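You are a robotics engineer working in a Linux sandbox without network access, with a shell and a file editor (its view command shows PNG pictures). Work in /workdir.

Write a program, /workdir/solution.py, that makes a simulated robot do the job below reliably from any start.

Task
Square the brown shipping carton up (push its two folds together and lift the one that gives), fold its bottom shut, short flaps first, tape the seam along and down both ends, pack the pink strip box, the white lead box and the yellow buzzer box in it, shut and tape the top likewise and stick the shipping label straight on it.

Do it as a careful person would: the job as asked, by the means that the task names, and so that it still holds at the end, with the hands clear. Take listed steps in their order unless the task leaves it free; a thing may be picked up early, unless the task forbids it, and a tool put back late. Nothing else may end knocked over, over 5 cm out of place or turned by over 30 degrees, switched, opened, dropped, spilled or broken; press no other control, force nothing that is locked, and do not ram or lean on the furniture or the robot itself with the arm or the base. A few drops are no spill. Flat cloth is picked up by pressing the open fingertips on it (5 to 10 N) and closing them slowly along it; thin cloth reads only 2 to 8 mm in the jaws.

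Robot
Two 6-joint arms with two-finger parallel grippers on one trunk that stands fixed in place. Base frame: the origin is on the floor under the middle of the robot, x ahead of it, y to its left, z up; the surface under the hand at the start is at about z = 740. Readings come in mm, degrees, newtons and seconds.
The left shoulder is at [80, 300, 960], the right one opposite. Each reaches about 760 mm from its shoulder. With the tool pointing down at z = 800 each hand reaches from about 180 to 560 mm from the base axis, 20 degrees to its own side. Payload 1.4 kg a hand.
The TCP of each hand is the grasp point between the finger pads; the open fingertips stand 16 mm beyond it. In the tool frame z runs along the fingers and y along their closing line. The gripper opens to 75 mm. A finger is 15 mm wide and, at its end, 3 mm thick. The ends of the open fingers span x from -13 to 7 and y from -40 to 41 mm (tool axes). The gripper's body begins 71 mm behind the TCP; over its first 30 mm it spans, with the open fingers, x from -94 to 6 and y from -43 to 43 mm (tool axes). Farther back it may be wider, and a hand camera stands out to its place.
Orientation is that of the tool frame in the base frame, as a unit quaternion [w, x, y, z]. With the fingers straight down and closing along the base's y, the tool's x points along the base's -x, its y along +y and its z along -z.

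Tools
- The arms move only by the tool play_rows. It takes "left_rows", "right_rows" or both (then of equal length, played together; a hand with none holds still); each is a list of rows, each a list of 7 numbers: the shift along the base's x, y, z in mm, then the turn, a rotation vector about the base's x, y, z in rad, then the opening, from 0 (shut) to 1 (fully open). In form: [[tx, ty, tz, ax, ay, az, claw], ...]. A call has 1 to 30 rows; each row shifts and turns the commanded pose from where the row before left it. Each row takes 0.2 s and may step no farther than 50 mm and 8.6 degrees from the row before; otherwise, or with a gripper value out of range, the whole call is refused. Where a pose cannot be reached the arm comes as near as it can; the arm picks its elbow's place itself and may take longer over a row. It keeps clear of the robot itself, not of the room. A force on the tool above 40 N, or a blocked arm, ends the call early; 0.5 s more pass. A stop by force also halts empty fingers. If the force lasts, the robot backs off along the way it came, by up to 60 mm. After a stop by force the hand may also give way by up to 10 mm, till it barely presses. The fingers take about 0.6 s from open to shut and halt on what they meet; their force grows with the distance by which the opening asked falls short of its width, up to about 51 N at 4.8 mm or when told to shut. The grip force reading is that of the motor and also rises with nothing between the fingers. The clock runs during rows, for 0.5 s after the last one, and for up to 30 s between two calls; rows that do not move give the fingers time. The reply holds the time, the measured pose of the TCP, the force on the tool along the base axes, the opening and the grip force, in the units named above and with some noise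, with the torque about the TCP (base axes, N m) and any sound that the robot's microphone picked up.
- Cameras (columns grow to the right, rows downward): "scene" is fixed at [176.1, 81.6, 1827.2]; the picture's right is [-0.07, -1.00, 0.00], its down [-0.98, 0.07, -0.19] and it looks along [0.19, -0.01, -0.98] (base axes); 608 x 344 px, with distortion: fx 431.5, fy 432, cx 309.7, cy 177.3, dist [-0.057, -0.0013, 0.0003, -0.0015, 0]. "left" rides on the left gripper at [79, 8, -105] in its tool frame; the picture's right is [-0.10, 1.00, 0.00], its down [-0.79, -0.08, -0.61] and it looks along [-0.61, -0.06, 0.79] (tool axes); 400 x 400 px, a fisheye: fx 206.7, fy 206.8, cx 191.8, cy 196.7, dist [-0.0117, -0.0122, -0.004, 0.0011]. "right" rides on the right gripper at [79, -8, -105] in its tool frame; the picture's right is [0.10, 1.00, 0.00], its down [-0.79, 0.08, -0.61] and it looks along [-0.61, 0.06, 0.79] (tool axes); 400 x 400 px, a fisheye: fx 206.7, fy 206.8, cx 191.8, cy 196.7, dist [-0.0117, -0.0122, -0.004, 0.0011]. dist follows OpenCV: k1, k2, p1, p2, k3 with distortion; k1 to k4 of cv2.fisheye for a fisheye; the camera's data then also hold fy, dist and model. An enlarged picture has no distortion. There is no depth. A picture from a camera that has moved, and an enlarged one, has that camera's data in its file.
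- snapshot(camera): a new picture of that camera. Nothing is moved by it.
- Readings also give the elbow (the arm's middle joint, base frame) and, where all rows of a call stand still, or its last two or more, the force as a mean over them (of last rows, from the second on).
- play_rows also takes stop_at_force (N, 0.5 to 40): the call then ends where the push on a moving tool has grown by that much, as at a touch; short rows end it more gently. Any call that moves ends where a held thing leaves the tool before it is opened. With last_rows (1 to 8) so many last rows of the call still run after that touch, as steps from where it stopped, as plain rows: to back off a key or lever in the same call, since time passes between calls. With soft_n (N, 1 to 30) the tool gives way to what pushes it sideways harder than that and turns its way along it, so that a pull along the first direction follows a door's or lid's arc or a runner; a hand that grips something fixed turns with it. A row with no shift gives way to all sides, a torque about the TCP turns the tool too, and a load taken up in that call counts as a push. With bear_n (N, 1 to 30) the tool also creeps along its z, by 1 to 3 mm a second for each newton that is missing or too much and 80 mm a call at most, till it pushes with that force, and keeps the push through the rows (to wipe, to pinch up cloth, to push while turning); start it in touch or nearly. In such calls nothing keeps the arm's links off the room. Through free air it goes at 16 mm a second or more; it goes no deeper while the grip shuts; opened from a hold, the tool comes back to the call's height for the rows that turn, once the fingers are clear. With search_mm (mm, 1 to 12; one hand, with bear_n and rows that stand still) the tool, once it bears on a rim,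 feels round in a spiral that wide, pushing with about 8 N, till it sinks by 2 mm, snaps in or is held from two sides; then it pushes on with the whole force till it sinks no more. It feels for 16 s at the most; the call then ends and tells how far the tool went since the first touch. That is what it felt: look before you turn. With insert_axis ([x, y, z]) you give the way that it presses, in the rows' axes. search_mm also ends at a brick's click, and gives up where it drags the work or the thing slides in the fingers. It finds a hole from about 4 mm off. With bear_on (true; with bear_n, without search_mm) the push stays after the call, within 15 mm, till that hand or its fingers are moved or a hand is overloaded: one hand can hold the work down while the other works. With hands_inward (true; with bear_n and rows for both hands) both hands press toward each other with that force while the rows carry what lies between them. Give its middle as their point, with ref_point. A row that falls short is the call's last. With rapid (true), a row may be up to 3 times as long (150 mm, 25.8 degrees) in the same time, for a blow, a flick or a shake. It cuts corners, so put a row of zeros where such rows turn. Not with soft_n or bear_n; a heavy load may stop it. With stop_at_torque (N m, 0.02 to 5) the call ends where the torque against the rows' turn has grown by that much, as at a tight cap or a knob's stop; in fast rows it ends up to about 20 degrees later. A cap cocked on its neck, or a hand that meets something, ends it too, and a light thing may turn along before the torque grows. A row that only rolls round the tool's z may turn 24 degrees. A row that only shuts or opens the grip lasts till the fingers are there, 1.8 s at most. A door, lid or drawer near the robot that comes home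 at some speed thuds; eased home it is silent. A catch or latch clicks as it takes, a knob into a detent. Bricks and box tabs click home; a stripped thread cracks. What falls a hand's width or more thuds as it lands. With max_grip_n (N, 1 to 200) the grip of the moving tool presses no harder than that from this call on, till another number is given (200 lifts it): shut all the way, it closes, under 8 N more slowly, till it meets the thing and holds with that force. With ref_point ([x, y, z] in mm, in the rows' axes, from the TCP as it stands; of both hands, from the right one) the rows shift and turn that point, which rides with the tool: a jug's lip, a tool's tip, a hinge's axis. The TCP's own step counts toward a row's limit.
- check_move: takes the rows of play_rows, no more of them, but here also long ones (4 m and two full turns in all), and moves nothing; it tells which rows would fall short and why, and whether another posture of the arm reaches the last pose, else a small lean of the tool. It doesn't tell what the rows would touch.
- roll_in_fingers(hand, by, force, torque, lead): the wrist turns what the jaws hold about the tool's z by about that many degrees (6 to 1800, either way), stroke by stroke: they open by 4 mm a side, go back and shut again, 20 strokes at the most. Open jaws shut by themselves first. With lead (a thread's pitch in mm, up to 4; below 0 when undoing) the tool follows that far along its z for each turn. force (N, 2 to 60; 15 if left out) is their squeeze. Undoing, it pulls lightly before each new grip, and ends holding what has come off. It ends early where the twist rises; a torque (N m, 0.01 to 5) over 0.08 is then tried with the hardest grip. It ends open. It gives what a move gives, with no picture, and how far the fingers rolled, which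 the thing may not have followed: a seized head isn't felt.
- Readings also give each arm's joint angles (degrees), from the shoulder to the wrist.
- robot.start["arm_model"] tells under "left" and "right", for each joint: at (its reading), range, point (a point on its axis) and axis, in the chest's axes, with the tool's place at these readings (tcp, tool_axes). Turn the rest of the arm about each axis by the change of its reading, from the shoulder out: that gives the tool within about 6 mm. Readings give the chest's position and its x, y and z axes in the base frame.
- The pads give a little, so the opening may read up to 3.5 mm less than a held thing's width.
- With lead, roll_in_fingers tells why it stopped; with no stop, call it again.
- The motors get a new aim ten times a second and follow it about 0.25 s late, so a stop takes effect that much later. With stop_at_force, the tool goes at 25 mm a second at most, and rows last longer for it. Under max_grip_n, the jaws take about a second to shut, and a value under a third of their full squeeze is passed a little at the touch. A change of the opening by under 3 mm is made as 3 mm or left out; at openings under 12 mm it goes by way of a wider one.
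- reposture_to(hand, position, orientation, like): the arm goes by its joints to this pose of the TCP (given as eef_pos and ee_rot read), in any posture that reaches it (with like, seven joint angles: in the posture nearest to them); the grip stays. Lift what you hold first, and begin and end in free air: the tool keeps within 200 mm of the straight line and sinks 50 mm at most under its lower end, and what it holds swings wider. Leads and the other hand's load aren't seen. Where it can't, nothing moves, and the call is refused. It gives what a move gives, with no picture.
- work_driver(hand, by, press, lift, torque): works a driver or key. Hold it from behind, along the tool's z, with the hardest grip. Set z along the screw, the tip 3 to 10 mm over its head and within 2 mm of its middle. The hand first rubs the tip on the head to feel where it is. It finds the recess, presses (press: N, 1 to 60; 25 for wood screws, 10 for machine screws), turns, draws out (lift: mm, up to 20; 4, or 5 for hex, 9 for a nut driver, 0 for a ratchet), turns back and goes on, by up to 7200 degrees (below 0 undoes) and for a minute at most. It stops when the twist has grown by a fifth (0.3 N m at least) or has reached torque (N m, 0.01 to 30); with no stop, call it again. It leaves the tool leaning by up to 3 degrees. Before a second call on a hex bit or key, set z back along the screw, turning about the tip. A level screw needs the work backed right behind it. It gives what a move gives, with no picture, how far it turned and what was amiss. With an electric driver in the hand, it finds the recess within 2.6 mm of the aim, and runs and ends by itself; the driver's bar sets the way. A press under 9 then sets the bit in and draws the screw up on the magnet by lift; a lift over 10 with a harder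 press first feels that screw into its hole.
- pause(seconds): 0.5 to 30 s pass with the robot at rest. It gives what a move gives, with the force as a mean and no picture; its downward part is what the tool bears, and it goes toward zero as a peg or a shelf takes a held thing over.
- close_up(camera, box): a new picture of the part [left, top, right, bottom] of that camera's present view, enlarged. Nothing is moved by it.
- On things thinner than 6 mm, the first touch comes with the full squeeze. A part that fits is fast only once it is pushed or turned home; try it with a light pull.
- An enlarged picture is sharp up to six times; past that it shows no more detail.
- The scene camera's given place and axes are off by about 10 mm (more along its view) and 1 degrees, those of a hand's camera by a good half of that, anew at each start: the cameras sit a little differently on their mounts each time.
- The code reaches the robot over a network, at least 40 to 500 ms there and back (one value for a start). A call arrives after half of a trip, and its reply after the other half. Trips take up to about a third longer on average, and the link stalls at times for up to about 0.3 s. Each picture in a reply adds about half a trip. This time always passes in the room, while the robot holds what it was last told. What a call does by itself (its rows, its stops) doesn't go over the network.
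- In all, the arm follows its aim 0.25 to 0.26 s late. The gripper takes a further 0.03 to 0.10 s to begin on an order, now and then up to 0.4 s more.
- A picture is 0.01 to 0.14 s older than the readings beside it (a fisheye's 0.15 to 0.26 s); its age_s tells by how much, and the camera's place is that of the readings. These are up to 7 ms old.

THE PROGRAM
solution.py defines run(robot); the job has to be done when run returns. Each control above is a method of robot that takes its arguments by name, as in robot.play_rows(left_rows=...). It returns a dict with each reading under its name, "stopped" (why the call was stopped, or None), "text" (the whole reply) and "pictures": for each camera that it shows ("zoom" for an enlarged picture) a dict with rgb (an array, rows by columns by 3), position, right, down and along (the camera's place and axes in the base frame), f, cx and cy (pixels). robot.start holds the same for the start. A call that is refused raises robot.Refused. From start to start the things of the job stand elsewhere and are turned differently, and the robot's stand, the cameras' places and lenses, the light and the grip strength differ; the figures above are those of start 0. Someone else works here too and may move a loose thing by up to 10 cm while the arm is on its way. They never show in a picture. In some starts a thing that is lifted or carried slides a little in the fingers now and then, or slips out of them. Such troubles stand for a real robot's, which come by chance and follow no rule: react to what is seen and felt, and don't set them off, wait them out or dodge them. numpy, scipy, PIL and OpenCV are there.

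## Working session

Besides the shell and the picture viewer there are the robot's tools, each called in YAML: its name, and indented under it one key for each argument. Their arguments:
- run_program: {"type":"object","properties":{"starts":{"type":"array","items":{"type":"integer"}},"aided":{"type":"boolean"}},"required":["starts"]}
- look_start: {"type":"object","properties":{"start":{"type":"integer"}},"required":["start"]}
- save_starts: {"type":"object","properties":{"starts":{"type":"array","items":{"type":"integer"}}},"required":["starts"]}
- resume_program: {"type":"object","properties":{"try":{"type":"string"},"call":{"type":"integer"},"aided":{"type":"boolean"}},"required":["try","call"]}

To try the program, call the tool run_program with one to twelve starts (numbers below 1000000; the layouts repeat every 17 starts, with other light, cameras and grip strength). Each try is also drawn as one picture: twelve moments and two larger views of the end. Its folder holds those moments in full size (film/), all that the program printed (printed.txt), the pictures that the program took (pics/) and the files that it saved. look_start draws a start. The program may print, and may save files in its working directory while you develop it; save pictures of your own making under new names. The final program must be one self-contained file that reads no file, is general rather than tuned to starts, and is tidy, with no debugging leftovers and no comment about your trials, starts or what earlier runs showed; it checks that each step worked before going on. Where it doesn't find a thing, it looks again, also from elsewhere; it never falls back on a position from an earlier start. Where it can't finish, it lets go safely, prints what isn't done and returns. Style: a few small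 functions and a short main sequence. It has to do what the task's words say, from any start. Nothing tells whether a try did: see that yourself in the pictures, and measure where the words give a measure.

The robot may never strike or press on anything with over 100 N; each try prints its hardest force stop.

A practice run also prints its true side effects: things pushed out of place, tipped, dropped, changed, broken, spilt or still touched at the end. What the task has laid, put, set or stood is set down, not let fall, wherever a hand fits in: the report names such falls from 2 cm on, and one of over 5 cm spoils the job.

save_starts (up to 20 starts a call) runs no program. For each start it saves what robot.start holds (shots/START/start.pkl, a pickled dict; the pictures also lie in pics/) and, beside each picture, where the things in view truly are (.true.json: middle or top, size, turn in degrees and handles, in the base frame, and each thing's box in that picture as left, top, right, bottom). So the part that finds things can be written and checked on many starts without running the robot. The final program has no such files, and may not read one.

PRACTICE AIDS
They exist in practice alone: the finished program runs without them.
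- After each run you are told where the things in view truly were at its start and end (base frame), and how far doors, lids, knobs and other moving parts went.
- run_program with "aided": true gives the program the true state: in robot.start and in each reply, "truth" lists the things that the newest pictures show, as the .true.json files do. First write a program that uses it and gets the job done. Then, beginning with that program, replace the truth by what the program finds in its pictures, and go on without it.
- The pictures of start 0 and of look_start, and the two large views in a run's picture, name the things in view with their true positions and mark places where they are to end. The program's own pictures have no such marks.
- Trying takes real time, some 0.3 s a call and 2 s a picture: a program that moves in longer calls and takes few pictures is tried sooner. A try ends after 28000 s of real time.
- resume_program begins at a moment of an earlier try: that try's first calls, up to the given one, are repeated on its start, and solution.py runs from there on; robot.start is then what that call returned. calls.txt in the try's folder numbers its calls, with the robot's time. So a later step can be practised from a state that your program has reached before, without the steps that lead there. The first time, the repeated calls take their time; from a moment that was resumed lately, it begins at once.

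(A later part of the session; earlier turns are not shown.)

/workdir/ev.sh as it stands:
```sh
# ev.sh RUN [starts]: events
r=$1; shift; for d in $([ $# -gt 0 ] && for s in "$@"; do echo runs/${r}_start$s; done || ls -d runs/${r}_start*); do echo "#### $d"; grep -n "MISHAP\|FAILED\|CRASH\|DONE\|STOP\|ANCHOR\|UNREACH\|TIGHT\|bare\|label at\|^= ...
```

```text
truly, at the start (base frame, mm): brown shipping carton middle [365.0, -102.0, 742.0], turned -83.0 degrees; pink strip box middle [557.0, -39.0, 758.0], turned 89.0 degrees; brown shipping carton inside top [320.0, -107.0, 818.0], turned -83.0 degrees; white lead box middle [389.0, 237.0, 759.0], turned 34.0 degrees; yellow buzzer box middle [328.0, 114.0, 757.0], turned 42.0 degrees; shipping label middle [594.0, -382.0, 815.0], turned -115.0 degrees; brown shipping carton back bottom flap middle [295.0, -261.0, 751.0], turned to 0.0 degrees (shut 90.0, open 0.0); brown shipping carton left wall middle [360.0, -67.0, 748.0], turned to 2.0 degrees (shut 90.0, open 0.0); brown shipping carton back wall middle [383.0, -251.0, 751.0], turned to 178.0 degrees (shut 90.0, open 0.0); brown shipping carton left bottom flap middle [276.0, -77.0, 748.0], turned to 0.0 degrees (shut 90.0, open 0.0); brown shipping carton left top flap middle [445.0, -57.0, 748.0], turned to 0.0 degrees (shut 90.0, open 0.0); brown shipping carton front bottom flap middle [276.0, -113.0, 742.0], turned to 0.0 degrees (shut 90.0, open 0.0); brown shipping carton back top flap middle [471.0, -240.0, 751.0], turned to 0.0 degrees (shut 90.0, open 0.0); brown shipping carton front top flap middle [453.0, -91.0, 742.0], turned to 0.0 degrees (shut 90.0, open 0.0); label feeder middle [617.0, -393.0, 777.0], turned -115.0 degrees; red tape gun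 middle [479.0, -562.0, 769.0], turned 4.0 degrees
truly, at the end (base frame, mm): brown shipping carton middle [498.0, 79.0, 742.0], turned -109.0 degrees; pink strip box middle [520.0, 411.0, 758.0], turned -96.0 degrees; brown shipping carton inside top [456.0, 93.0, 818.0], turned -109.0 degrees; white lead box middle [380.0, 415.0, 759.0], turned 3.0 degrees; yellow buzzer box middle [339.0, 324.0, 757.0], turned -176.0 degrees; shipping label middle [594.0, -382.0, 815.0], turned -115.0 degrees; brown shipping carton back bottom flap middle [411.0, 100.0, 896.0], turned to -1.9 degrees (shut 90.0, open 0.0); brown shipping carton left bottom flap middle [454.0, 180.0, 817.0], turned to 43.2 degrees (shut 90.0, open 0.0); brown shipping carton left wall middle [533.0, 181.0, 819.0], turned to 86.8 degrees (shut 90.0, open 0.0); brown shipping carton back wall middle [495.0, 71.0, 895.0], turned to 93.2 degrees (shut 90.0, open 0.0); red tape gun middle [479.0, -562.0, 769.0], turned 4.0 degrees; brown shipping carton right wall middle [461.0, -31.0, 819.0], turned to 86.8 degrees (shut 90.0, open 0.0); label feeder middle [617.0, -393.0, 777.0], turned -115.0 degrees; brown shipping carton front bottom flap middle [414.0, 108.0, 742.0], turned to 0.6 degrees (shut 90.0, open 0.0); brown shipping carton right top flap middle [541.0, -58.0, 818.0], turned to 0.1 degrees (shut 90.0, open 0.0); brown shipping carton right bottom flap middle [417.0, 22.0, 820.0], turned to 72.6 degrees (shut 90.0, open 0.0)
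truly, parts that move: brown shipping carton back bottom flap turns from 90 (shut) to 0 (open) degrees: 0 at the start, -9.9 to 6.7 on the way, -1.9 at the end; brown shipping carton left wall turns from 90 (shut) to 0 (open) degrees: 2 at the start, 2 to 121.5 on the way, 86.8 at the end; brown shipping carton back wall turns from 90 (shut) to 0 (open) degrees: 178 at the start, 58.5 to 178 on the way, 93.2 at the end; brown shipping carton left bottom flap turns from 90 (shut) to 0 (open) degrees: 0 at the start, 0 to 86.9 on the way, 43.2 at the end; brown shipping carton left top flap turns from 90 (shut) to 0 (open) degrees: 0 at the start, 0 to 1 on the way, 1 at the end; brown shipping carton front bottom flap turns from 90 (shut) to 0 (open) degrees: 0 at the start, -4.9 to 0.6 on the way, 0.6 at the end; brown shipping carton back top flap turns from 90 (shut) to 0 (open) degrees: 0 at the start, -1.3 to 1.9 on the way, 0.7 at the end; brown shipping carton front top flap turns from 90 (shut) to 0 (open) degrees: 0 at the start, -0.9 to 5.2 on the way, -0.1 at the end

start 115: the program ran to its end; ended at 1297 s after 1082 calls; force stops 0; side effects: none; picture: runs/130_start115/film.png
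truly, at the start (base frame, mm): pink strip box middle [332.0, 186.0, 758.0], turned 36.0 degrees; brown shipping carton inside top [217.0, -88.0, 818.0], turned -80.0 degrees; white lead box middle [229.0, 336.0, 759.0], turned 129.0 degrees; yellow buzzer box middle [455.0, 149.0, 757.0], turned -12.0 degrees; shipping label middle [543.0, -408.0, 815.0], turned -66.0 degrees; brown shipping carton front top flap middle [348.0, -64.0, 742.0], turned to 0.0 degrees (shut 90.0, open 0.0); brown shipping carton left wall middle [254.0, -46.0, 748.0], turned to 2.0 degrees (shut 90.0, open 0.0); brown shipping carton left top flap middle [338.0, -30.0, 748.0], turned to 0.0 degrees (shut 90.0, open 0.0); brown shipping carton back wall middle [287.0, -228.0, 751.0], turned to 178.0 degrees (shut 90.0, open 0.0); brown shipping carton back top flap middle [375.0, -212.0, 751.0], turned to 0.0 degrees (shut 90.0, open 0.0); brown shipping carton front bottom flap middle [173.0, -96.0, 742.0], turned to 0.0 degrees (shut 90.0, open 0.0); brown shipping carton left bottom flap middle [171.0, -61.0, 748.0], turned to 0.0 degrees (shut 90.0, open 0.0); brown shipping carton back bottom flap middle [200.0, -243.0, 751.0], turned to 0.0 degrees (shut 90.0, open 0.0); red tape gun middle [323.0, -478.0, 769.0], turned 3.0 degrees; leaflet middle [682.0, -29.0, 873.0], turned -90.0 degrees; label feeder middle [567.0, -397.0, 777.0], turned -66.0 degrees
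truly, at the end (base frame, mm): brown shipping carton middle [500.0, 16.0, 792.0], turned -88.0 degrees; shipping label middle [394.0, 11.0, 845.0], turned 1.0 degrees; red tape gun middle [326.0, -478.0, 769.0], turned 3.0 degrees; brown shipping carton left top flap middle [423.0, 84.0, 839.0], turned to 89.7 degrees (shut 90.0, open 0.0); brown shipping carton left wall middle [420.0, 122.0, 792.0], turned to 87.4 degrees (shut 90.0, open 0.0); brown shipping carton right top flap middle [424.0, -63.0, 839.0], turned to 89.7 degrees (shut 90.0, open 0.0); brown shipping carton right wall middle [427.0, -102.0, 792.0], turned to 87.4 degrees (shut 90.0, open 0.0); label feeder middle [567.0, -397.0, 777.0], turned -66.0 degrees; brown shipping carton back top flap middle [385.0, 6.0, 843.0], turned to 90.0 degrees (shut 90.0, open 0.0); brown shipping carton front top flap middle [462.0, 15.0, 843.0], turned to 89.7 degrees (shut 90.0, open 0.0); brown shipping carton back wall middle [347.0, 5.0, 792.0], turned to 92.6 degrees (shut 90.0, open 0.0)
truly, parts that move: brown shipping carton front top flap turns from 90 (shut) to 0 (open) degrees: 0 at the start, -7.2 to 90.1 on the way, 89.7 at the end; brown shipping carton left wall turns from 90 (shut) to 0 (open) degrees: 2 at the start, 2 to 121.7 on the way, 87.4 at the end; brown shipping carton left top flap turns from 90 (shut) to 0 (open) degrees: 0 at the start, 0 to 124.5 on the way, 89.7 at the end; brown shipping carton back wall turns from 90 (shut) to 0 (open) degrees: 178 at the start, 58.3 to 178 on the way, 92.6 at the end; brown shipping carton back top flap turns from 90 (shut) to 0 (open) degrees: 0 at the start, -1.4 to 90.3 on the way, 90 at the end; brown shipping carton front bottom flap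 turns from 90 (shut) to 0 (open) degrees: 0 at the start, -2.6 to 90.3 on the way, 90 at the end; brown shipping carton left bottom flap turns from 90 (shut) to 0 (open) degrees: 0 at the start, 0 to 112.9 on the way, 89.7 at the end; brown shipping carton back bottom flap turns from 90 (shut) to 0 (open) degrees: 0 at the start, -7.1 to 90.3 on the way, 90 at the end

start 105: the program ran to its end; ended at 1529 s after 1120 calls; force stops 0; side effects: none; picture: runs/130_start105/film.png
truly, at the start (base frame, mm): brown shipping carton middle [473.0, 3.0, 742.0], turned -68.0 degrees; pink strip box middle [478.0, 205.0, 758.0], turned -170.0 degrees; brown shipping carton inside top [432.0, -14.0, 818.0], turned -68.0 degrees; white lead box middle [465.0, 385.0, 759.0], turned 92.0 degrees; yellow buzzer box middle [602.0, 216.0, 757.0], turned -68.0 degrees; shipping label middle [712.0, -279.0, 815.0], turned -95.0 degrees; brown shipping carton left bottom flap middle [381.0, 3.0, 748.0], turned to 0.0 degrees (shut 90.0, open 0.0); brown shipping carton front bottom flap middle [391.0, -31.0, 742.0], turned to 0.0 degrees (shut 90.0, open 0.0); brown shipping carton back bottom flap middle [449.0, -169.0, 751.0], turned to 0.0 degrees (shut 90.0, open 0.0); brown shipping carton left wall middle [460.0, 36.0, 748.0], turned to 2.0 degrees (shut 90.0, open 0.0); brown shipping carton back wall middle [531.0, -135.0, 751.0], turned to 178.0 degrees (shut 90.0, open 0.0); brown shipping carton left top flap middle [538.0, 68.0, 748.0], turned to 0.0 degrees (shut 90.0, open 0.0); brown shipping carton front top flap middle [555.0, 37.0, 742.0], turned to 0.0 degrees (shut 90.0, open 0.0); brown shipping carton back top flap middle [613.0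, -101.0, 751.0], turned to 0.0 degrees (shut 90.0, open 0.0)
truly, at the end (base frame, mm): brown shipping carton middle [500.0, 37.0, 792.0], turned -83.0 degrees; shipping label middle [388.0, 25.0, 845.0], turned 8.0 degrees; brown shipping carton left top flap middle [416.0, 97.0, 839.0], turned to 89.7 degrees (shut 90.0, open 0.0); brown shipping carton left wall middle [409.0, 135.0, 792.0], turned to 87.4 degrees (shut 90.0, open 0.0); brown shipping carton right top flap middle [432.0, -49.0, 839.0], turned to 89.7 degrees (shut 90.0, open 0.0); brown shipping carton right wall middle [438.0, -87.0, 792.0], turned to 87.4 degrees (shut 90.0, open 0.0); red tape gun middle [552.0, -470.0, 769.0], turned 9.0 degrees; brown shipping carton back top flap middle [386.0, 16.0, 843.0], turned to 90.0 degrees (shut 90.0, open 0.0); brown shipping carton front top flap middle [462.0, 32.0, 843.0], turned to 90.0 degrees (shut 90.0, open 0.0); brown shipping carton back wall middle [348.0, 11.0, 792.0], turned to 92.6 degrees (shut 90.0, open 0.0)
truly, parts that move: brown shipping carton left bottom flap turns from 90 (shut) to 0 (open) degrees: 0 at the start, 0 to 110.6 on the way, 89.7 at the end; brown shipping carton front bottom flap turns from 90 (shut) to 0 (open) degrees: 0 at the start, -4.2 to 90.3 on the way, 90 at the end; brown shipping carton back bottom flap turns from 90 (shut) to 0 (open) degrees: 0 at the start, -7.6 to 90.3 on the way, 90 at the end; brown shipping carton left wall turns from 90 (shut) to 0 (open) degrees: 2 at the start, 2 to 118.1 on the way, 87.4 at the end; brown shipping carton back wall turns from 90 (shut) to 0 (open) degrees: 178 at the start, 61.9 to 178 on the way, 92.6 at the end; brown shipping carton left top flap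 turns from 90 (shut) to 0 (open) degrees: 0 at the start, -1.3 to 123.2 on the way, 89.7 at the end; brown shipping carton front top flap turns from 90 (shut) to 0 (open) degrees: 0 at the start, -7.3 to 90.3 on the way, 90 at the end; brown shipping carton back top flap turns from 90 (shut) to 0 (open) degrees: 0 at the start, -1.1 to 90.3 on the way, 90 at the end

start 107: the program ran to its end; ended at 1378 s after 1104 calls; force stops 0; side effects: none; picture: runs/130_start107/film.png
truly, at the start (base frame, mm): pink strip box middle [435.0, 65.0, 758.0], turned 8.0 degrees; brown shipping carton inside top [352.0, -106.0, 818.0], turned -99.0 degrees; white lead box middle [459.0, 279.0, 759.0], turned 76.0 degrees; yellow buzzer box middle [647.0, 211.0, 757.0], turned -174.0 degrees; shipping label middle [565.0, -440.0, 815.0], turned -95.0 degrees; brown shipping carton front bottom flap middle [308.0, -99.0, 742.0], turned to 0.0 degrees (shut 90.0, open 0.0); brown shipping carton left bottom flap middle [317.0, -65.0, 748.0], turned to 0.0 degrees (shut 90.0, open 0.0); brown shipping carton back bottom flap middle [285.0, -248.0, 751.0], turned to 0.0 degrees (shut 90.0, open 0.0); brown shipping carton left wall middle [401.0, -78.0, 748.0], turned to 2.0 degrees (shut 90.0, open 0.0); brown shipping carton back wall middle [373.0, -261.0, 751.0], turned to 178.0 degrees (shut 90.0, open 0.0); brown shipping carton front top flap middle [484.0, -126.0, 742.0], turned to 0.0 degrees (shut 90.0, open 0.0); brown shipping carton left top flap middle [485.0, -91.0, 748.0], turned to 0.0 degrees (shut 90.0, open 0.0); brown shipping carton back top flap middle [461.0, -274.0, 751.0], turned to 0.0 degrees (shut 90.0, open 0.0)
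truly, at the end (base frame, mm): brown shipping carton middle [487.0, 28.0, 792.0], turned -86.0 degrees; shipping label middle [380.0, 20.0, 845.0], turned 4.0 degrees; brown shipping carton left top flap middle [407.0, 93.0, 839.0], turned to 89.7 degrees (shut 90.0, open 0.0); brown shipping carton left wall middle [403.0, 131.0, 792.0], turned to 87.4 degrees (shut 90.0, open 0.0); brown shipping carton right top flap middle [415.0, -54.0, 839.0], turned to 89.7 degrees (shut 90.0, open 0.0); brown shipping carton right wall middle [419.0, -92.0, 792.0], turned to 87.4 degrees (shut 90.0, open 0.0); label feeder middle [590.0, -442.0, 777.0], turned -95.0 degrees; brown shipping carton back top flap middle [373.0, 14.0, 843.0], turned to 90.0 degrees (shut 90.0, open 0.0); brown shipping carton front top flap middle [449.0, 26.0, 843.0], turned to 90.0 degrees (shut 90.0, open 0.0); brown shipping carton back wall middle [335.0, 11.0, 792.0], turned to 92.6 degrees (shut 90.0, open 0.0)
truly, parts that move: brown shipping carton front bottom flap turns from 90 (shut) to 0 (open) degrees: 0 at the start, -1.8 to 90.3 on the way, 90 at the end; brown shipping carton left bottom flap turns from 90 (shut) to 0 (open) degrees: 0 at the start, 0 to 120.8 on the way, 89.7 at the end; brown shipping carton back bottom flap turns from 90 (shut) to 0 (open) degrees: 0 at the start, -3.7 to 90.3 on the way, 90 at the end; brown shipping carton left wall turns from 90 (shut) to 0 (open) degrees: 2 at the start, 2 to 120.1 on the way, 87.4 at the end; brown shipping carton back wall turns from 90 (shut) to 0 (open) degrees: 178 at the start, 59.9 to 178 on the way, 92.6 at the end; brown shipping carton front top flap turns from 90 (shut) to 0 (open) degrees: 0 at the start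, -7.3 to 90.3 on the way, 90 at the end; brown shipping carton left top flap turns from 90 (shut) to 0 (open) degrees: 0 at the start, -1 to 126.4 on the way, 89.7 at the end; brown shipping carton back top flap turns from 90 (shut) to 0 (open) degrees: 0 at the start, -1.7 to 90.3 on the way, 90 at the end

start 109: the program ran to its end; ended at 1458 s after 1190 calls; force stops 0; side effects: none; picture: runs/130_start109/film.png
truly, at the start (base frame, mm): brown shipping carton middle [300.0, 84.0, 742.0], turned -70.0 degrees; pink strip box middle [428.0, 331.0, 758.0], turned -49.0 degrees; brown shipping carton inside top [259.0, 68.0, 818.0], turned -70.0 degrees; white lead box middle [260.0, 283.0, 759.0], turned -154.0 degrees; yellow buzzer box middle [570.0, -63.0, 757.0], turned -151.0 degrees; shipping label middle [524.0, -335.0, 815.0], turned -85.0 degrees; brown shipping carton left top flap middle [368.0, 146.0, 748.0], turned to 0.0 degrees (shut 90.0, open 0.0); brown shipping carton front top flap middle [384.0, 115.0, 742.0], turned to 0.0 degrees (shut 90.0, open 0.0); red tape gun middle [381.0, -492.0, 769.0], turned 3.0 degrees; brown shipping carton left wall middle [288.0, 117.0, 748.0], turned to 2.0 degrees (shut 90.0, open 0.0); brown shipping carton left bottom flap middle [209.0, 87.0, 748.0], turned to 0.0 degrees (shut 90.0, open 0.0); brown shipping carton front bottom flap middle [217.0, 53.0, 742.0], turned to 0.0 degrees (shut 90.0, open 0.0); brown shipping carton back top flap middle [436.0, -26.0, 751.0], turned to 0.0 degrees (shut 90.0, open 0.0); label feeder middle [550.0, -333.0, 777.0], turned -85.0 degrees; brown shipping carton back wall middle [353.0, -57.0, 751.0], turned to 178.0 degrees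 (shut 90.0, open 0.0); brown shipping carton back bottom flap middle [269.0, -88.0, 751.0], turned to 0.0 degrees (shut 90.0, open 0.0)
truly, at the end (base frame, mm): brown shipping carton middle [488.0, 22.0, 792.0], turned -85.0 degrees; shipping label middle [377.0, 15.0, 845.0], turned 5.0 degrees; red tape gun middle [379.0, -493.0, 769.0], turned 3.0 degrees; brown shipping carton left top flap middle [408.0, 86.0, 839.0], turned to 89.8 degrees (shut 90.0, open 0.0); brown shipping carton left wall middle [403.0, 124.0, 792.0], turned to 87.4 degrees (shut 90.0, open 0.0); label feeder middle [550.0, -333.0, 777.0], turned -85.0 degrees; brown shipping carton right top flap middle [417.0, -61.0, 839.0], turned to 89.8 degrees (shut 90.0, open 0.0); brown shipping carton right wall middle [421.0, -99.0, 792.0], turned to 87.4 degrees (shut 90.0, open 0.0); brown shipping carton back top flap middle [374.0, 6.0, 843.0], turned to 90.1 degrees (shut 90.0, open 0.0); brown shipping carton front top flap middle [450.0, 19.0, 843.0], turned to 90.1 degrees (shut 90.0, open 0.0); brown shipping carton back wall middle [336.0, 3.0, 792.0], turned to 92.6 degrees (shut 90.0, open 0.0)
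truly, parts that move: brown shipping carton left top flap turns from 90 (shut) to 0 (open) degrees: 0 at the start, -1 to 127.2 on the way, 89.8 at the end; brown shipping carton front top flap turns from 90 (shut) to 0 (open) degrees: 0 at the start, -7.3 to 90.3 on the way, 90.1 at the end; brown shipping carton left wall turns from 90 (shut) to 0 (open) degrees: 2 at the start, 2 to 118.2 on the way, 87.4 at the end; brown shipping carton left bottom flap turns from 90 (shut) to 0 (open) degrees: 0 at the start, 0 to 123.4 on the way, 89.7 at the end; brown shipping carton front bottom flap turns from 90 (shut) to 0 (open) degrees: 0 at the start, -1.9 to 90.3 on the way, 90 at the end; brown shipping carton back top flap turns from 90 (shut) to 0 (open) degrees: 0 at the start, -1 to 90.3 on the way, 90.1 at the end; brown shipping carton back wall turns from 90 (shut) to 0 (open) degrees: 178 at the start, 61.8 to 178 on the way, 92.6 at the end; brown shipping carton back bottom flap turns from 90 (shut) to 0 (open) degrees: 0 at the start, -6.9 to 90.3 on the way, 90 at the end

start 118: the program ran to its end; ended at 1556 s after 1192 calls; force stops 0; side effects: none; picture: runs/130_start118/film.png
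truly, at the start (base frame, mm): pink strip box middle [240.0, 113.0, 758.0], turned -9.0 degrees; brown shipping carton inside top [403.0, -188.0, 818.0], turned -177.0 degrees; white lead box middle [399.0, 237.0, 759.0], turned 1.0 degrees; yellow buzzer box middle [512.0, 153.0, 757.0], turned 44.0 degrees; shipping label middle [455.0, -450.0, 815.0], turned -90.0 degrees; brown shipping carton back wall middle [255.0, -240.0, 751.0], turned to 178.0 degrees (shut 90.0, open 0.0); brown shipping carton back bottom flap middle [251.0, -151.0, 751.0], turned to 0.0 degrees (shut 90.0, open 0.0); brown shipping carton front bottom flap middle [401.0, -144.0, 742.0], turned to 0.0 degrees (shut 90.0, open 0.0); brown shipping carton left wall middle [440.0, -231.0, 748.0], turned to 2.0 degrees (shut 90.0, open 0.0); brown shipping carton left bottom flap middle [436.0, -147.0, 748.0], turned to 0.0 degrees (shut 90.0, open 0.0); brown shipping carton back top flap middle [259.0, -329.0, 751.0], turned to 0.0 degrees (shut 90.0, open 0.0); brown shipping carton front top flap middle [409.0, -322.0, 742.0], turned to 0.0 degrees (shut 90.0, open 0.0); brown shipping carton left top flap middle [444.0, -316.0, 748.0], turned to 0.0 degrees (shut 90.0, open 0.0); label feeder middle [481.0, -450.0, 777.0], turned -90.0 degrees; leaflet middle [669.0, -130.0, 873.0], turned -90.0 degrees; red tape gun middle [344.0, -576.0, 769.0], turned 10.0 degrees
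truly, at the end (base frame, mm): brown shipping carton middle [488.0, -4.0, 792.0], turned -90.0 degrees; shipping label middle [385.0, -7.0, 845.0], turned -1.0 degrees; label feeder middle [480.0, -450.0, 777.0], turned -90.0 degrees; red tape gun middle [342.0, -577.0, 769.0], turned 10.0 degrees; brown shipping carton left top flap middle [412.0, 66.0, 839.0], turned to 89.8 degrees (shut 90.0, open 0.0); brown shipping carton left wall middle [410.0, 104.0, 792.0], turned to 87.4 degrees (shut 90.0, open 0.0); brown shipping carton right top flap middle [410.0, -81.0, 839.0], turned to 89.8 degrees (shut 90.0, open 0.0); brown shipping carton right wall middle [412.0, -120.0, 792.0], turned to 87.4 degrees (shut 90.0, open 0.0); brown shipping carton back top flap middle [372.0, -11.0, 843.0], turned to 90.1 degrees (shut 90.0, open 0.0); brown shipping carton front top flap middle [449.0, -4.0, 843.0], turned to 90.1 degrees (shut 90.0, open 0.0); brown shipping carton back wall middle [334.0, -12.0, 792.0], turned to 92.6 degrees (shut 90.0, open 0.0)
truly, parts that move: brown shipping carton back wall turns from 90 (shut) to 0 (open) degrees: 178 at the start, 62.7 to 178 on the way, 92.6 at the end; brown shipping carton back bottom flap turns from 90 (shut) to 0 (open) degrees: 0 at the start, -7 to 90.3 on the way, 90 at the end; brown shipping carton front bottom flap turns from 90 (shut) to 0 (open) degrees: 0 at the start, -1.6 to 90.3 on the way, 90 at the end; brown shipping carton left wall turns from 90 (shut) to 0 (open) degrees: 2 at the start, 2 to 117.3 on the way, 87.4 at the end; brown shipping carton left bottom flap turns from 90 (shut) to 0 (open) degrees: 0 at the start, 0 to 124.9 on the way, 89.7 at the end; brown shipping carton back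 top flap turns from 90 (shut) to 0 (open) degrees: 0 at the start, -2.4 to 90.3 on the way, 90.1 at the end; brown shipping carton front top flap turns from 90 (shut) to 0 (open) degrees: 0 at the start, -6.4 to 90.3 on the way, 90.1 at the end; brown shipping carton left top flap turns from 90 (shut) to 0 (open) degrees: 0 at the start, -1.5 to 125.1 on the way, 89.8 at the end

start 102: the program ran to its end; ended at 1194 s after 991 calls; force stops 0; side effects: none; picture: runs/130_start102/film.png
truly, at the start (base frame, mm): pink strip box middle [420.0, 270.0, 758.0], turned 171.0 degrees; brown shipping carton inside top [348.0, 84.0, 818.0], turned -87.0 degrees; white lead box middle [317.0, 406.0, 759.0], turned -175.0 degrees; yellow buzzer box middle [477.0, 471.0, 757.0], turned 65.0 degrees; shipping label middle [613.0, -229.0, 815.0], turned -101.0 degrees; brown shipping carton back bottom flap middle [311.0, -68.0, 751.0], turned to 0.0 degrees (shut 90.0, open 0.0); brown shipping carton front bottom flap middle [303.0, 81.0, 742.0], turned to 0.0 degrees (shut 90.0, open 0.0); brown shipping carton left bottom flap middle [306.0, 117.0, 748.0], turned to 0.0 degrees (shut 90.0, open 0.0); brown shipping carton back wall middle [400.0, -64.0, 751.0], turned to 178.0 degrees (shut 90.0, open 0.0); brown shipping carton left wall middle [390.0, 121.0, 748.0], turned to 2.0 degrees (shut 90.0, open 0.0); brown shipping carton back top flap middle [489.0, -59.0, 751.0], turned to 0.0 degrees (shut 90.0, open 0.0); brown shipping carton front top flap middle [481.0, 91.0, 742.0], turned to 0.0 degrees (shut 90.0, open 0.0); brown shipping carton left top flap middle [475.0, 126.0, 748.0], turned to 0.0 degrees (shut 90.0, open 0.0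)
truly, at the end (base frame, mm): brown shipping carton middle [488.0, 25.0, 792.0], turned -95.0 degrees; shipping label middle [386.0, 34.0, 845.0], turned -13.0 degrees; brown shipping carton left top flap middle [418.0, 101.0, 839.0], turned to 89.8 degrees (shut 90.0, open 0.0); brown shipping carton left wall middle [420.0, 139.0, 792.0], turned to 87.4 degrees (shut 90.0, open 0.0); brown shipping carton right top flap middle [404.0, -46.0, 839.0], turned to 89.8 degrees (shut 90.0, open 0.0); brown shipping carton right wall middle [402.0, -84.0, 792.0], turned to 87.4 degrees (shut 90.0, open 0.0); red tape gun middle [543.0, -391.0, 769.0], turned -10.0 degrees; brown shipping carton back top flap middle [372.0, 27.0, 843.0], turned to 90.1 degrees (shut 90.0, open 0.0); brown shipping carton back wall middle [334.0, 30.0, 792.0], turned to 92.6 degrees (shut 90.0, open 0.0); brown shipping carton front top flap middle [450.0, 28.0, 843.0], turned to 90.1 degrees (shut 90.0, open 0.0); label feeder middle [638.0, -234.0, 777.0], turned -101.0 degrees
truly, parts that move: brown shipping carton back bottom flap turns from 90 (shut) to 0 (open) degrees: 0 at the start, -7.7 to 90.3 on the way, 90 at the end; brown shipping carton front bottom flap turns from 90 (shut) to 0 (open) degrees: 0 at the start, -1.5 to 90.3 on the way, 90 at the end; brown shipping carton left bottom flap turns from 90 (shut) to 0 (open) degrees: 0 at the start, 0 to 123 on the way, 89.7 at the end; brown shipping carton back wall turns from 90 (shut) to 0 (open) degrees: 178 at the start, 63.4 to 178 on the way, 92.6 at the end; brown shipping carton left wall turns from 90 (shut) to 0 (open) degrees: 2 at the start, 2 to 116.6 on the way, 87.4 at the end; brown shipping carton back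 top flap turns from 90 (shut) to 0 (open) degrees: 0 at the start, -2.6 to 90.3 on the way, 90.1 at the end; brown shipping carton front top flap turns from 90 (shut) to 0 (open) degrees: 0 at the start, -7.7 to 90.3 on the way, 90.1 at the end; brown shipping carton left top flap turns from 90 (shut) to 0 (open) degrees: 0 at the start, -0.6 to 126.4 on the way, 89.8 at the end

start 104: the program ran to its end; ended at 1507 s after 1105 calls; force stops 0; side effects: none; picture: runs/130_start104/film.png
truly, at the start (base frame, mm): pink strip box middle [428.0, 278.0, 758.0], turned 28.0 degrees; brown shipping carton inside top [414.0, -21.0, 818.0], turned -72.0 degrees; white lead box middle [602.0, 291.0, 759.0], turned 30.0 degrees; yellow buzzer box middle [696.0, 48.0, 757.0], turned 9.0 degrees; shipping label middle [652.0, -299.0, 815.0], turned -115.0 degrees; brown shipping carton front bottom flap middle [372.0, -35.0, 742.0], turned to 0.0 degrees (shut 90.0, open 0.0); brown shipping carton left bottom flap middle [365.0, 0.0, 748.0], turned to 0.0 degrees (shut 90.0, open 0.0); brown shipping carton back bottom flap middle [418.0, -178.0, 751.0], turned to 0.0 degrees (shut 90.0, open 0.0); brown shipping carton left wall middle [446.0, 26.0, 748.0], turned to 2.0 degrees (shut 90.0, open 0.0); brown shipping carton back wall middle [502.0, -150.0, 751.0], turned to 178.0 degrees (shut 90.0, open 0.0); brown shipping carton left top flap middle [527.0, 52.0, 748.0], turned to 0.0 degrees (shut 90.0, open 0.0); brown shipping carton front top flap middle [541.0, 19.0, 742.0], turned to 0.0 degrees (shut 90.0, open 0.0); brown shipping carton back top flap middle [587.0, -123.0, 751.0], turned to 0.0 degrees (shut 90.0, open 0.0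)
truly, at the end (base frame, mm): brown shipping carton middle [500.0, 6.0, 792.0], turned -88.0 degrees; shipping label middle [395.0, 3.0, 845.0], turned -2.0 degrees; brown shipping carton left top flap middle [423.0, 73.0, 839.0], turned to 89.7 degrees (shut 90.0, open 0.0); brown shipping carton left wall middle [420.0, 112.0, 792.0], turned to 87.4 degrees (shut 90.0, open 0.0); brown shipping carton right top flap middle [425.0, -74.0, 839.0], turned to 89.7 degrees (shut 90.0, open 0.0); brown shipping carton right wall middle [427.0, -112.0, 792.0], turned to 87.4 degrees (shut 90.0, open 0.0); brown shipping carton back top flap middle [385.0, -5.0, 843.0], turned to 90.0 degrees (shut 90.0, open 0.0); brown shipping carton front top flap middle [462.0, 4.0, 843.0], turned to 89.8 degrees (shut 90.0, open 0.0); brown shipping carton back wall middle [347.0, -6.0, 792.0], turned to 92.6 degrees (shut 90.0, open 0.0)
truly, parts that move: brown shipping carton front bottom flap turns from 90 (shut) to 0 (open) degrees: 0 at the start, -2 to 90.3 on the way, 90 at the end; brown shipping carton left bottom flap turns from 90 (shut) to 0 (open) degrees: 0 at the start, 0 to 113.2 on the way, 89.7 at the end; brown shipping carton back bottom flap turns from 90 (shut) to 0 (open) degrees: 0 at the start, -7 to 90.3 on the way, 90 at the end; brown shipping carton left wall turns from 90 (shut) to 0 (open) degrees: 2 at the start, 2 to 123.8 on the way, 87.4 at the end; brown shipping carton back wall turns from 90 (shut) to 0 (open) degrees: 178 at the start, 56.2 to 178 on the way, 92.6 at the end; brown shipping carton left top flap turns from 90 (shut) to 0 (open) degrees: 0 at the start, -1.3 to 126.4 on the way, 89.7 at the end; brown shipping carton front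 top flap turns from 90 (shut) to 0 (open) degrees: 0 at the start, -7.1 to 90 on the way, 89.8 at the end; brown shipping carton back top flap turns from 90 (shut) to 0 (open) degrees: 0 at the start, -0.8 to 90.3 on the way, 90 at the end

start 110: the program ran to its end; ended at 1314 s after 1059 calls; force stops 0; side effects: none; picture: runs/130_start110/film.png
truly, at the start (base frame, mm): pink strip box middle [443.0, 120.0, 758.0], turned -47.0 degrees; brown shipping carton inside top [451.0, -77.0, 818.0], turned -121.0 degrees; white lead box middle [483.0, 330.0, 759.0], turned 63.0 degrees; yellow buzzer box middle [647.0, 233.0, 757.0], turned 43.0 degrees; shipping label middle [688.0, -386.0, 815.0], turned -82.0 degrees; red tape gun middle [483.0, -482.0, 769.0], turned 0.0 degrees; brown shipping carton right wall middle [395.0, -259.0, 744.0], turned to 2.0 degrees (shut 90.0, open 0.0); brown shipping carton back top flap middle [490.0, -274.0, 751.0], turned to 0.0 degrees (shut 90.0, open 0.0); brown shipping carton back wall middle [413.0, -228.0, 751.0], turned to 178.0 degrees (shut 90.0, open 0.0); brown shipping carton right bottom flap middle [322.0, -216.0, 744.0], turned to -0.0 degrees (shut 90.0, open 0.0); brown shipping carton back bottom flap middle [337.0, -183.0, 751.0], turned to 0.0 degrees (shut 90.0, open 0.0)
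truly, at the end (base frame, mm): brown shipping carton middle [497.0, 28.0, 792.0], turned -84.0 degrees; shipping label middle [395.0, 18.0, 846.0], turned 3.0 degrees; brown shipping carton left top flap middle [414.0, 90.0, 839.0], turned to 89.8 degrees (shut 90.0, open 0.0); brown shipping carton left wall middle [408.0, 128.0, 792.0], turned to 87.5 degrees (shut 90.0, open 0.0); red tape gun middle [481.0, -484.0, 769.0], turned -1.0 degrees; brown shipping carton right top flap middle [427.0, -57.0, 839.0], turned to 89.8 degrees (shut 90.0, open 0.0); brown shipping carton right wall middle [433.0, -95.0, 792.0], turned to 87.5 degrees (shut 90.0, open 0.0); brown shipping carton back top flap middle [383.0, 9.0, 843.0], turned to 90.1 degrees (shut 90.0, open 0.0); brown shipping carton front top flap middle [459.0, 24.0, 843.0], turned to 90.1 degrees (shut 90.0, open 0.0); brown shipping carton back wall middle [345.0, 5.0, 792.0], turned to 92.5 degrees (shut 90.0, open 0.0)
truly, parts that move: brown shipping carton right wall turns from 90 (shut) to 0 (open) degrees: 2 at the start, 2 to 122 on the way, 87.5 at the end; brown shipping carton back top flap turns from 90 (shut) to 0 (open) degrees: 0 at the start, -1.9 to 90.3 on the way, 90.1 at the end; brown shipping carton back wall turns from 90 (shut) to 0 (open) degrees: 178 at the start, 58 to 178 on the way, 92.5 at the end; brown shipping carton right bottom flap turns from 90 (shut) to 0 (open) degrees: -0 at the start, -0 to 124.9 on the way, 89.7 at the end; brown shipping carton back bottom flap turns from 90 (shut) to 0 (open) degrees: 0 at the start, -7.1 to 90.3 on the way, 90 at the end; brown shipping carton front bottom flap turns from 90 (shut) to 0 (open) degrees: 0 at the start,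 -2 to 90.3 on the way, 90 at the end; brown shipping carton left bottom flap turns from 90 (shut) to 0 (open) degrees: 0 at the start, 0 to 112.1 on the way, 89.7 at the end; brown shipping carton left wall turns from 90 (shut) to 0 (open) degrees: 2 at the start, 2 to 122 on the way, 87.5 at the end
```

```bash
cd /workdir && N=12 bash ev.sh 130; for d in runs/130_start*; do echo "$d: $(head -c 300 $d/printed.txt)"; done
```

```text
#### runs/130_start102
[1] 39:STOP  [('left', '4', '6.0')] []
[1] 45:ANCHOR left False [ 0.   0.4  0.2 -0.6  0.4 -0.7] time: 209.4
[9] 227:STOP row 5 (right hand): the held thing left the tool [] []
[11] 274:STOP row 4 (right hand): the held thing left the tool [] []
[11] 295:    label at (([ -5. , -25.8]), (171.8718117647961))
[12] 297:DONE t1194
#### runs/130_start104
[2] 80:UNREACHABLE right [ 406.7 -291.5  997.9] (([ -11.5,   20.4,   79.6,   89.1,   41.2, -103.6]), (-1.055857823286459))
[11] 299:    label at (([ -3.9, -27.8]), (179.17487556633216))
[12] 301:DONE t1507
#### runs/130_start105
[6] 192:STOP row 9 (left hand): the held thing left the tool [] ['left']
[6] 193:MISHAP something slipped out of the fingers call 705 
[11] 317:    label at (([ -5.4, -33.6]), (-179.69074771458736))
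[12] 319:DONE t1529
#### runs/130_start106
[11] 309:    label at (([ -4.2, -24.7]), (177.9687386198034))
[12] 311:DONE t1600
#### runs/130_start107
[9] 242:STOP row 9 (right hand): the held thing left the tool [] []
[11] 313:    label at (([ -3.7, -30.8]), (179.75799845153816))
[12] 315:DONE t1378
#### runs/130_start109
[1] 27:STOP row 3 (left hand): the held thing left the tool [] ['left']
[1] 28:MISHAP something slipped out of the fingers call 131 
[4] 144:MISHAP the long flaps are not held shut call 499 
[9] 280:STOP row 5 (right hand): the held thing left the tool [] ['right']
[9] 281:MISHAP something slipped out of the fingers call 945 
[11] 351:    label at (([ -5.1, -36.7]), (-178.75934945217534))
[12] 353:DONE t1458
#### runs/130_start110
[9] 239:STOP row 11 (right hand): the held thing left the tool [] []
[11] 305:    label at (([ -3.8, -24.8]), (178.79052399779178))
[12] 307:DONE t1314
#### runs/130_start111
[11] 276:    label at (([  3.2, -22.9]), (173.43532726524424))
[12] 278:DONE t1376
#### runs/130_start115
[1] 27:STOP row 3 (left hand): the held thing left the tool [] ['left']
[1] 28:MISHAP something slipped out of the fingers call 123 
[11] 313:    label at (([ -3.2, -30.9]), (-179.19199796464014))
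[12] 315:DONE t1296
#### runs/130_start116
[2] 80:UNREACHABLE right [ 394.8 -301.7  997.9] (([ -13.5,   18.9,   81.8,   90.5,   40.8, -106.7]), (-2.4520097775104404))
[3] 95:MISHAP the carton is not as it should be call 388 
[3] 99:STOP  [('left', '8', '16.0')] []
[3] 399:MISHAP an arm cannot get any farther call 707 
[3] 400:STOP  [('left', '1', '22.0')] []
[3] 402:ANCHOR left False [-0.2 -0.2  0.9 -1.5  0.1  1. ] time: 855.3
[3] 412:STOP  [('left', '8', '16.0')] []
[3] 712:MISHAP an arm cannot get any farther call 1029 
[3] 713:STOP  [('left', '1', '16.0')] []
[3] 1013:ANCHOR left False [-0.5 -0.4  1.1 -1.3 -0.2  0.8] time: 1440.5
[3] 1023:STOP  [('left', '8', '16.0')] []
[3] 1323:MISHAP an arm cannot get any farther call 1646 
#### runs/130_start117
[1] 55:UNREACHABLE left [189.9 118.  916. ] (([-95. , -47.2, 176.2,  -4.8,  48.6,  45. ]), (-1.1882994266274522))
[4] 123:MISHAP the long flaps are not held shut call 414 
[11] 331:STOP row 1 (right hand): the held thing left the tool [] []
[11] 354:    label at (([ -6.7, -28.3]), (176.54327175265973))
[12] 356:DONE t1482
#### runs/130_start118
[1] 19:STOP row 1 (left hand): the held thing left the tool [] ['left']
[1] 20:MISHAP something slipped out of the fingers call 102 
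[5] 197:UNREACHABLE right [ 419.8 -155.3  935.7] (([ -0.9,  40.6,  82.6,  84.8,  75.6, -93.2]), (3.1836338311671852))
[9] 280:STOP row 1 (right hand): the held thing left the tool [] []
[11] 346:    label at (([  2.8, -25.2]), (-179.83506815703674))
[12] 348:DONE t1556
runs/130_start102: 
runs/130_start104: 
runs/130_start105: 
runs/130_start106: 
runs/130_start107: 
runs/130_start109: 
runs/130_start110: 
runs/130_start111: 
runs/130_start115: 
runs/130_start116: 
runs/130_start117: 
runs/130_start118: 
```

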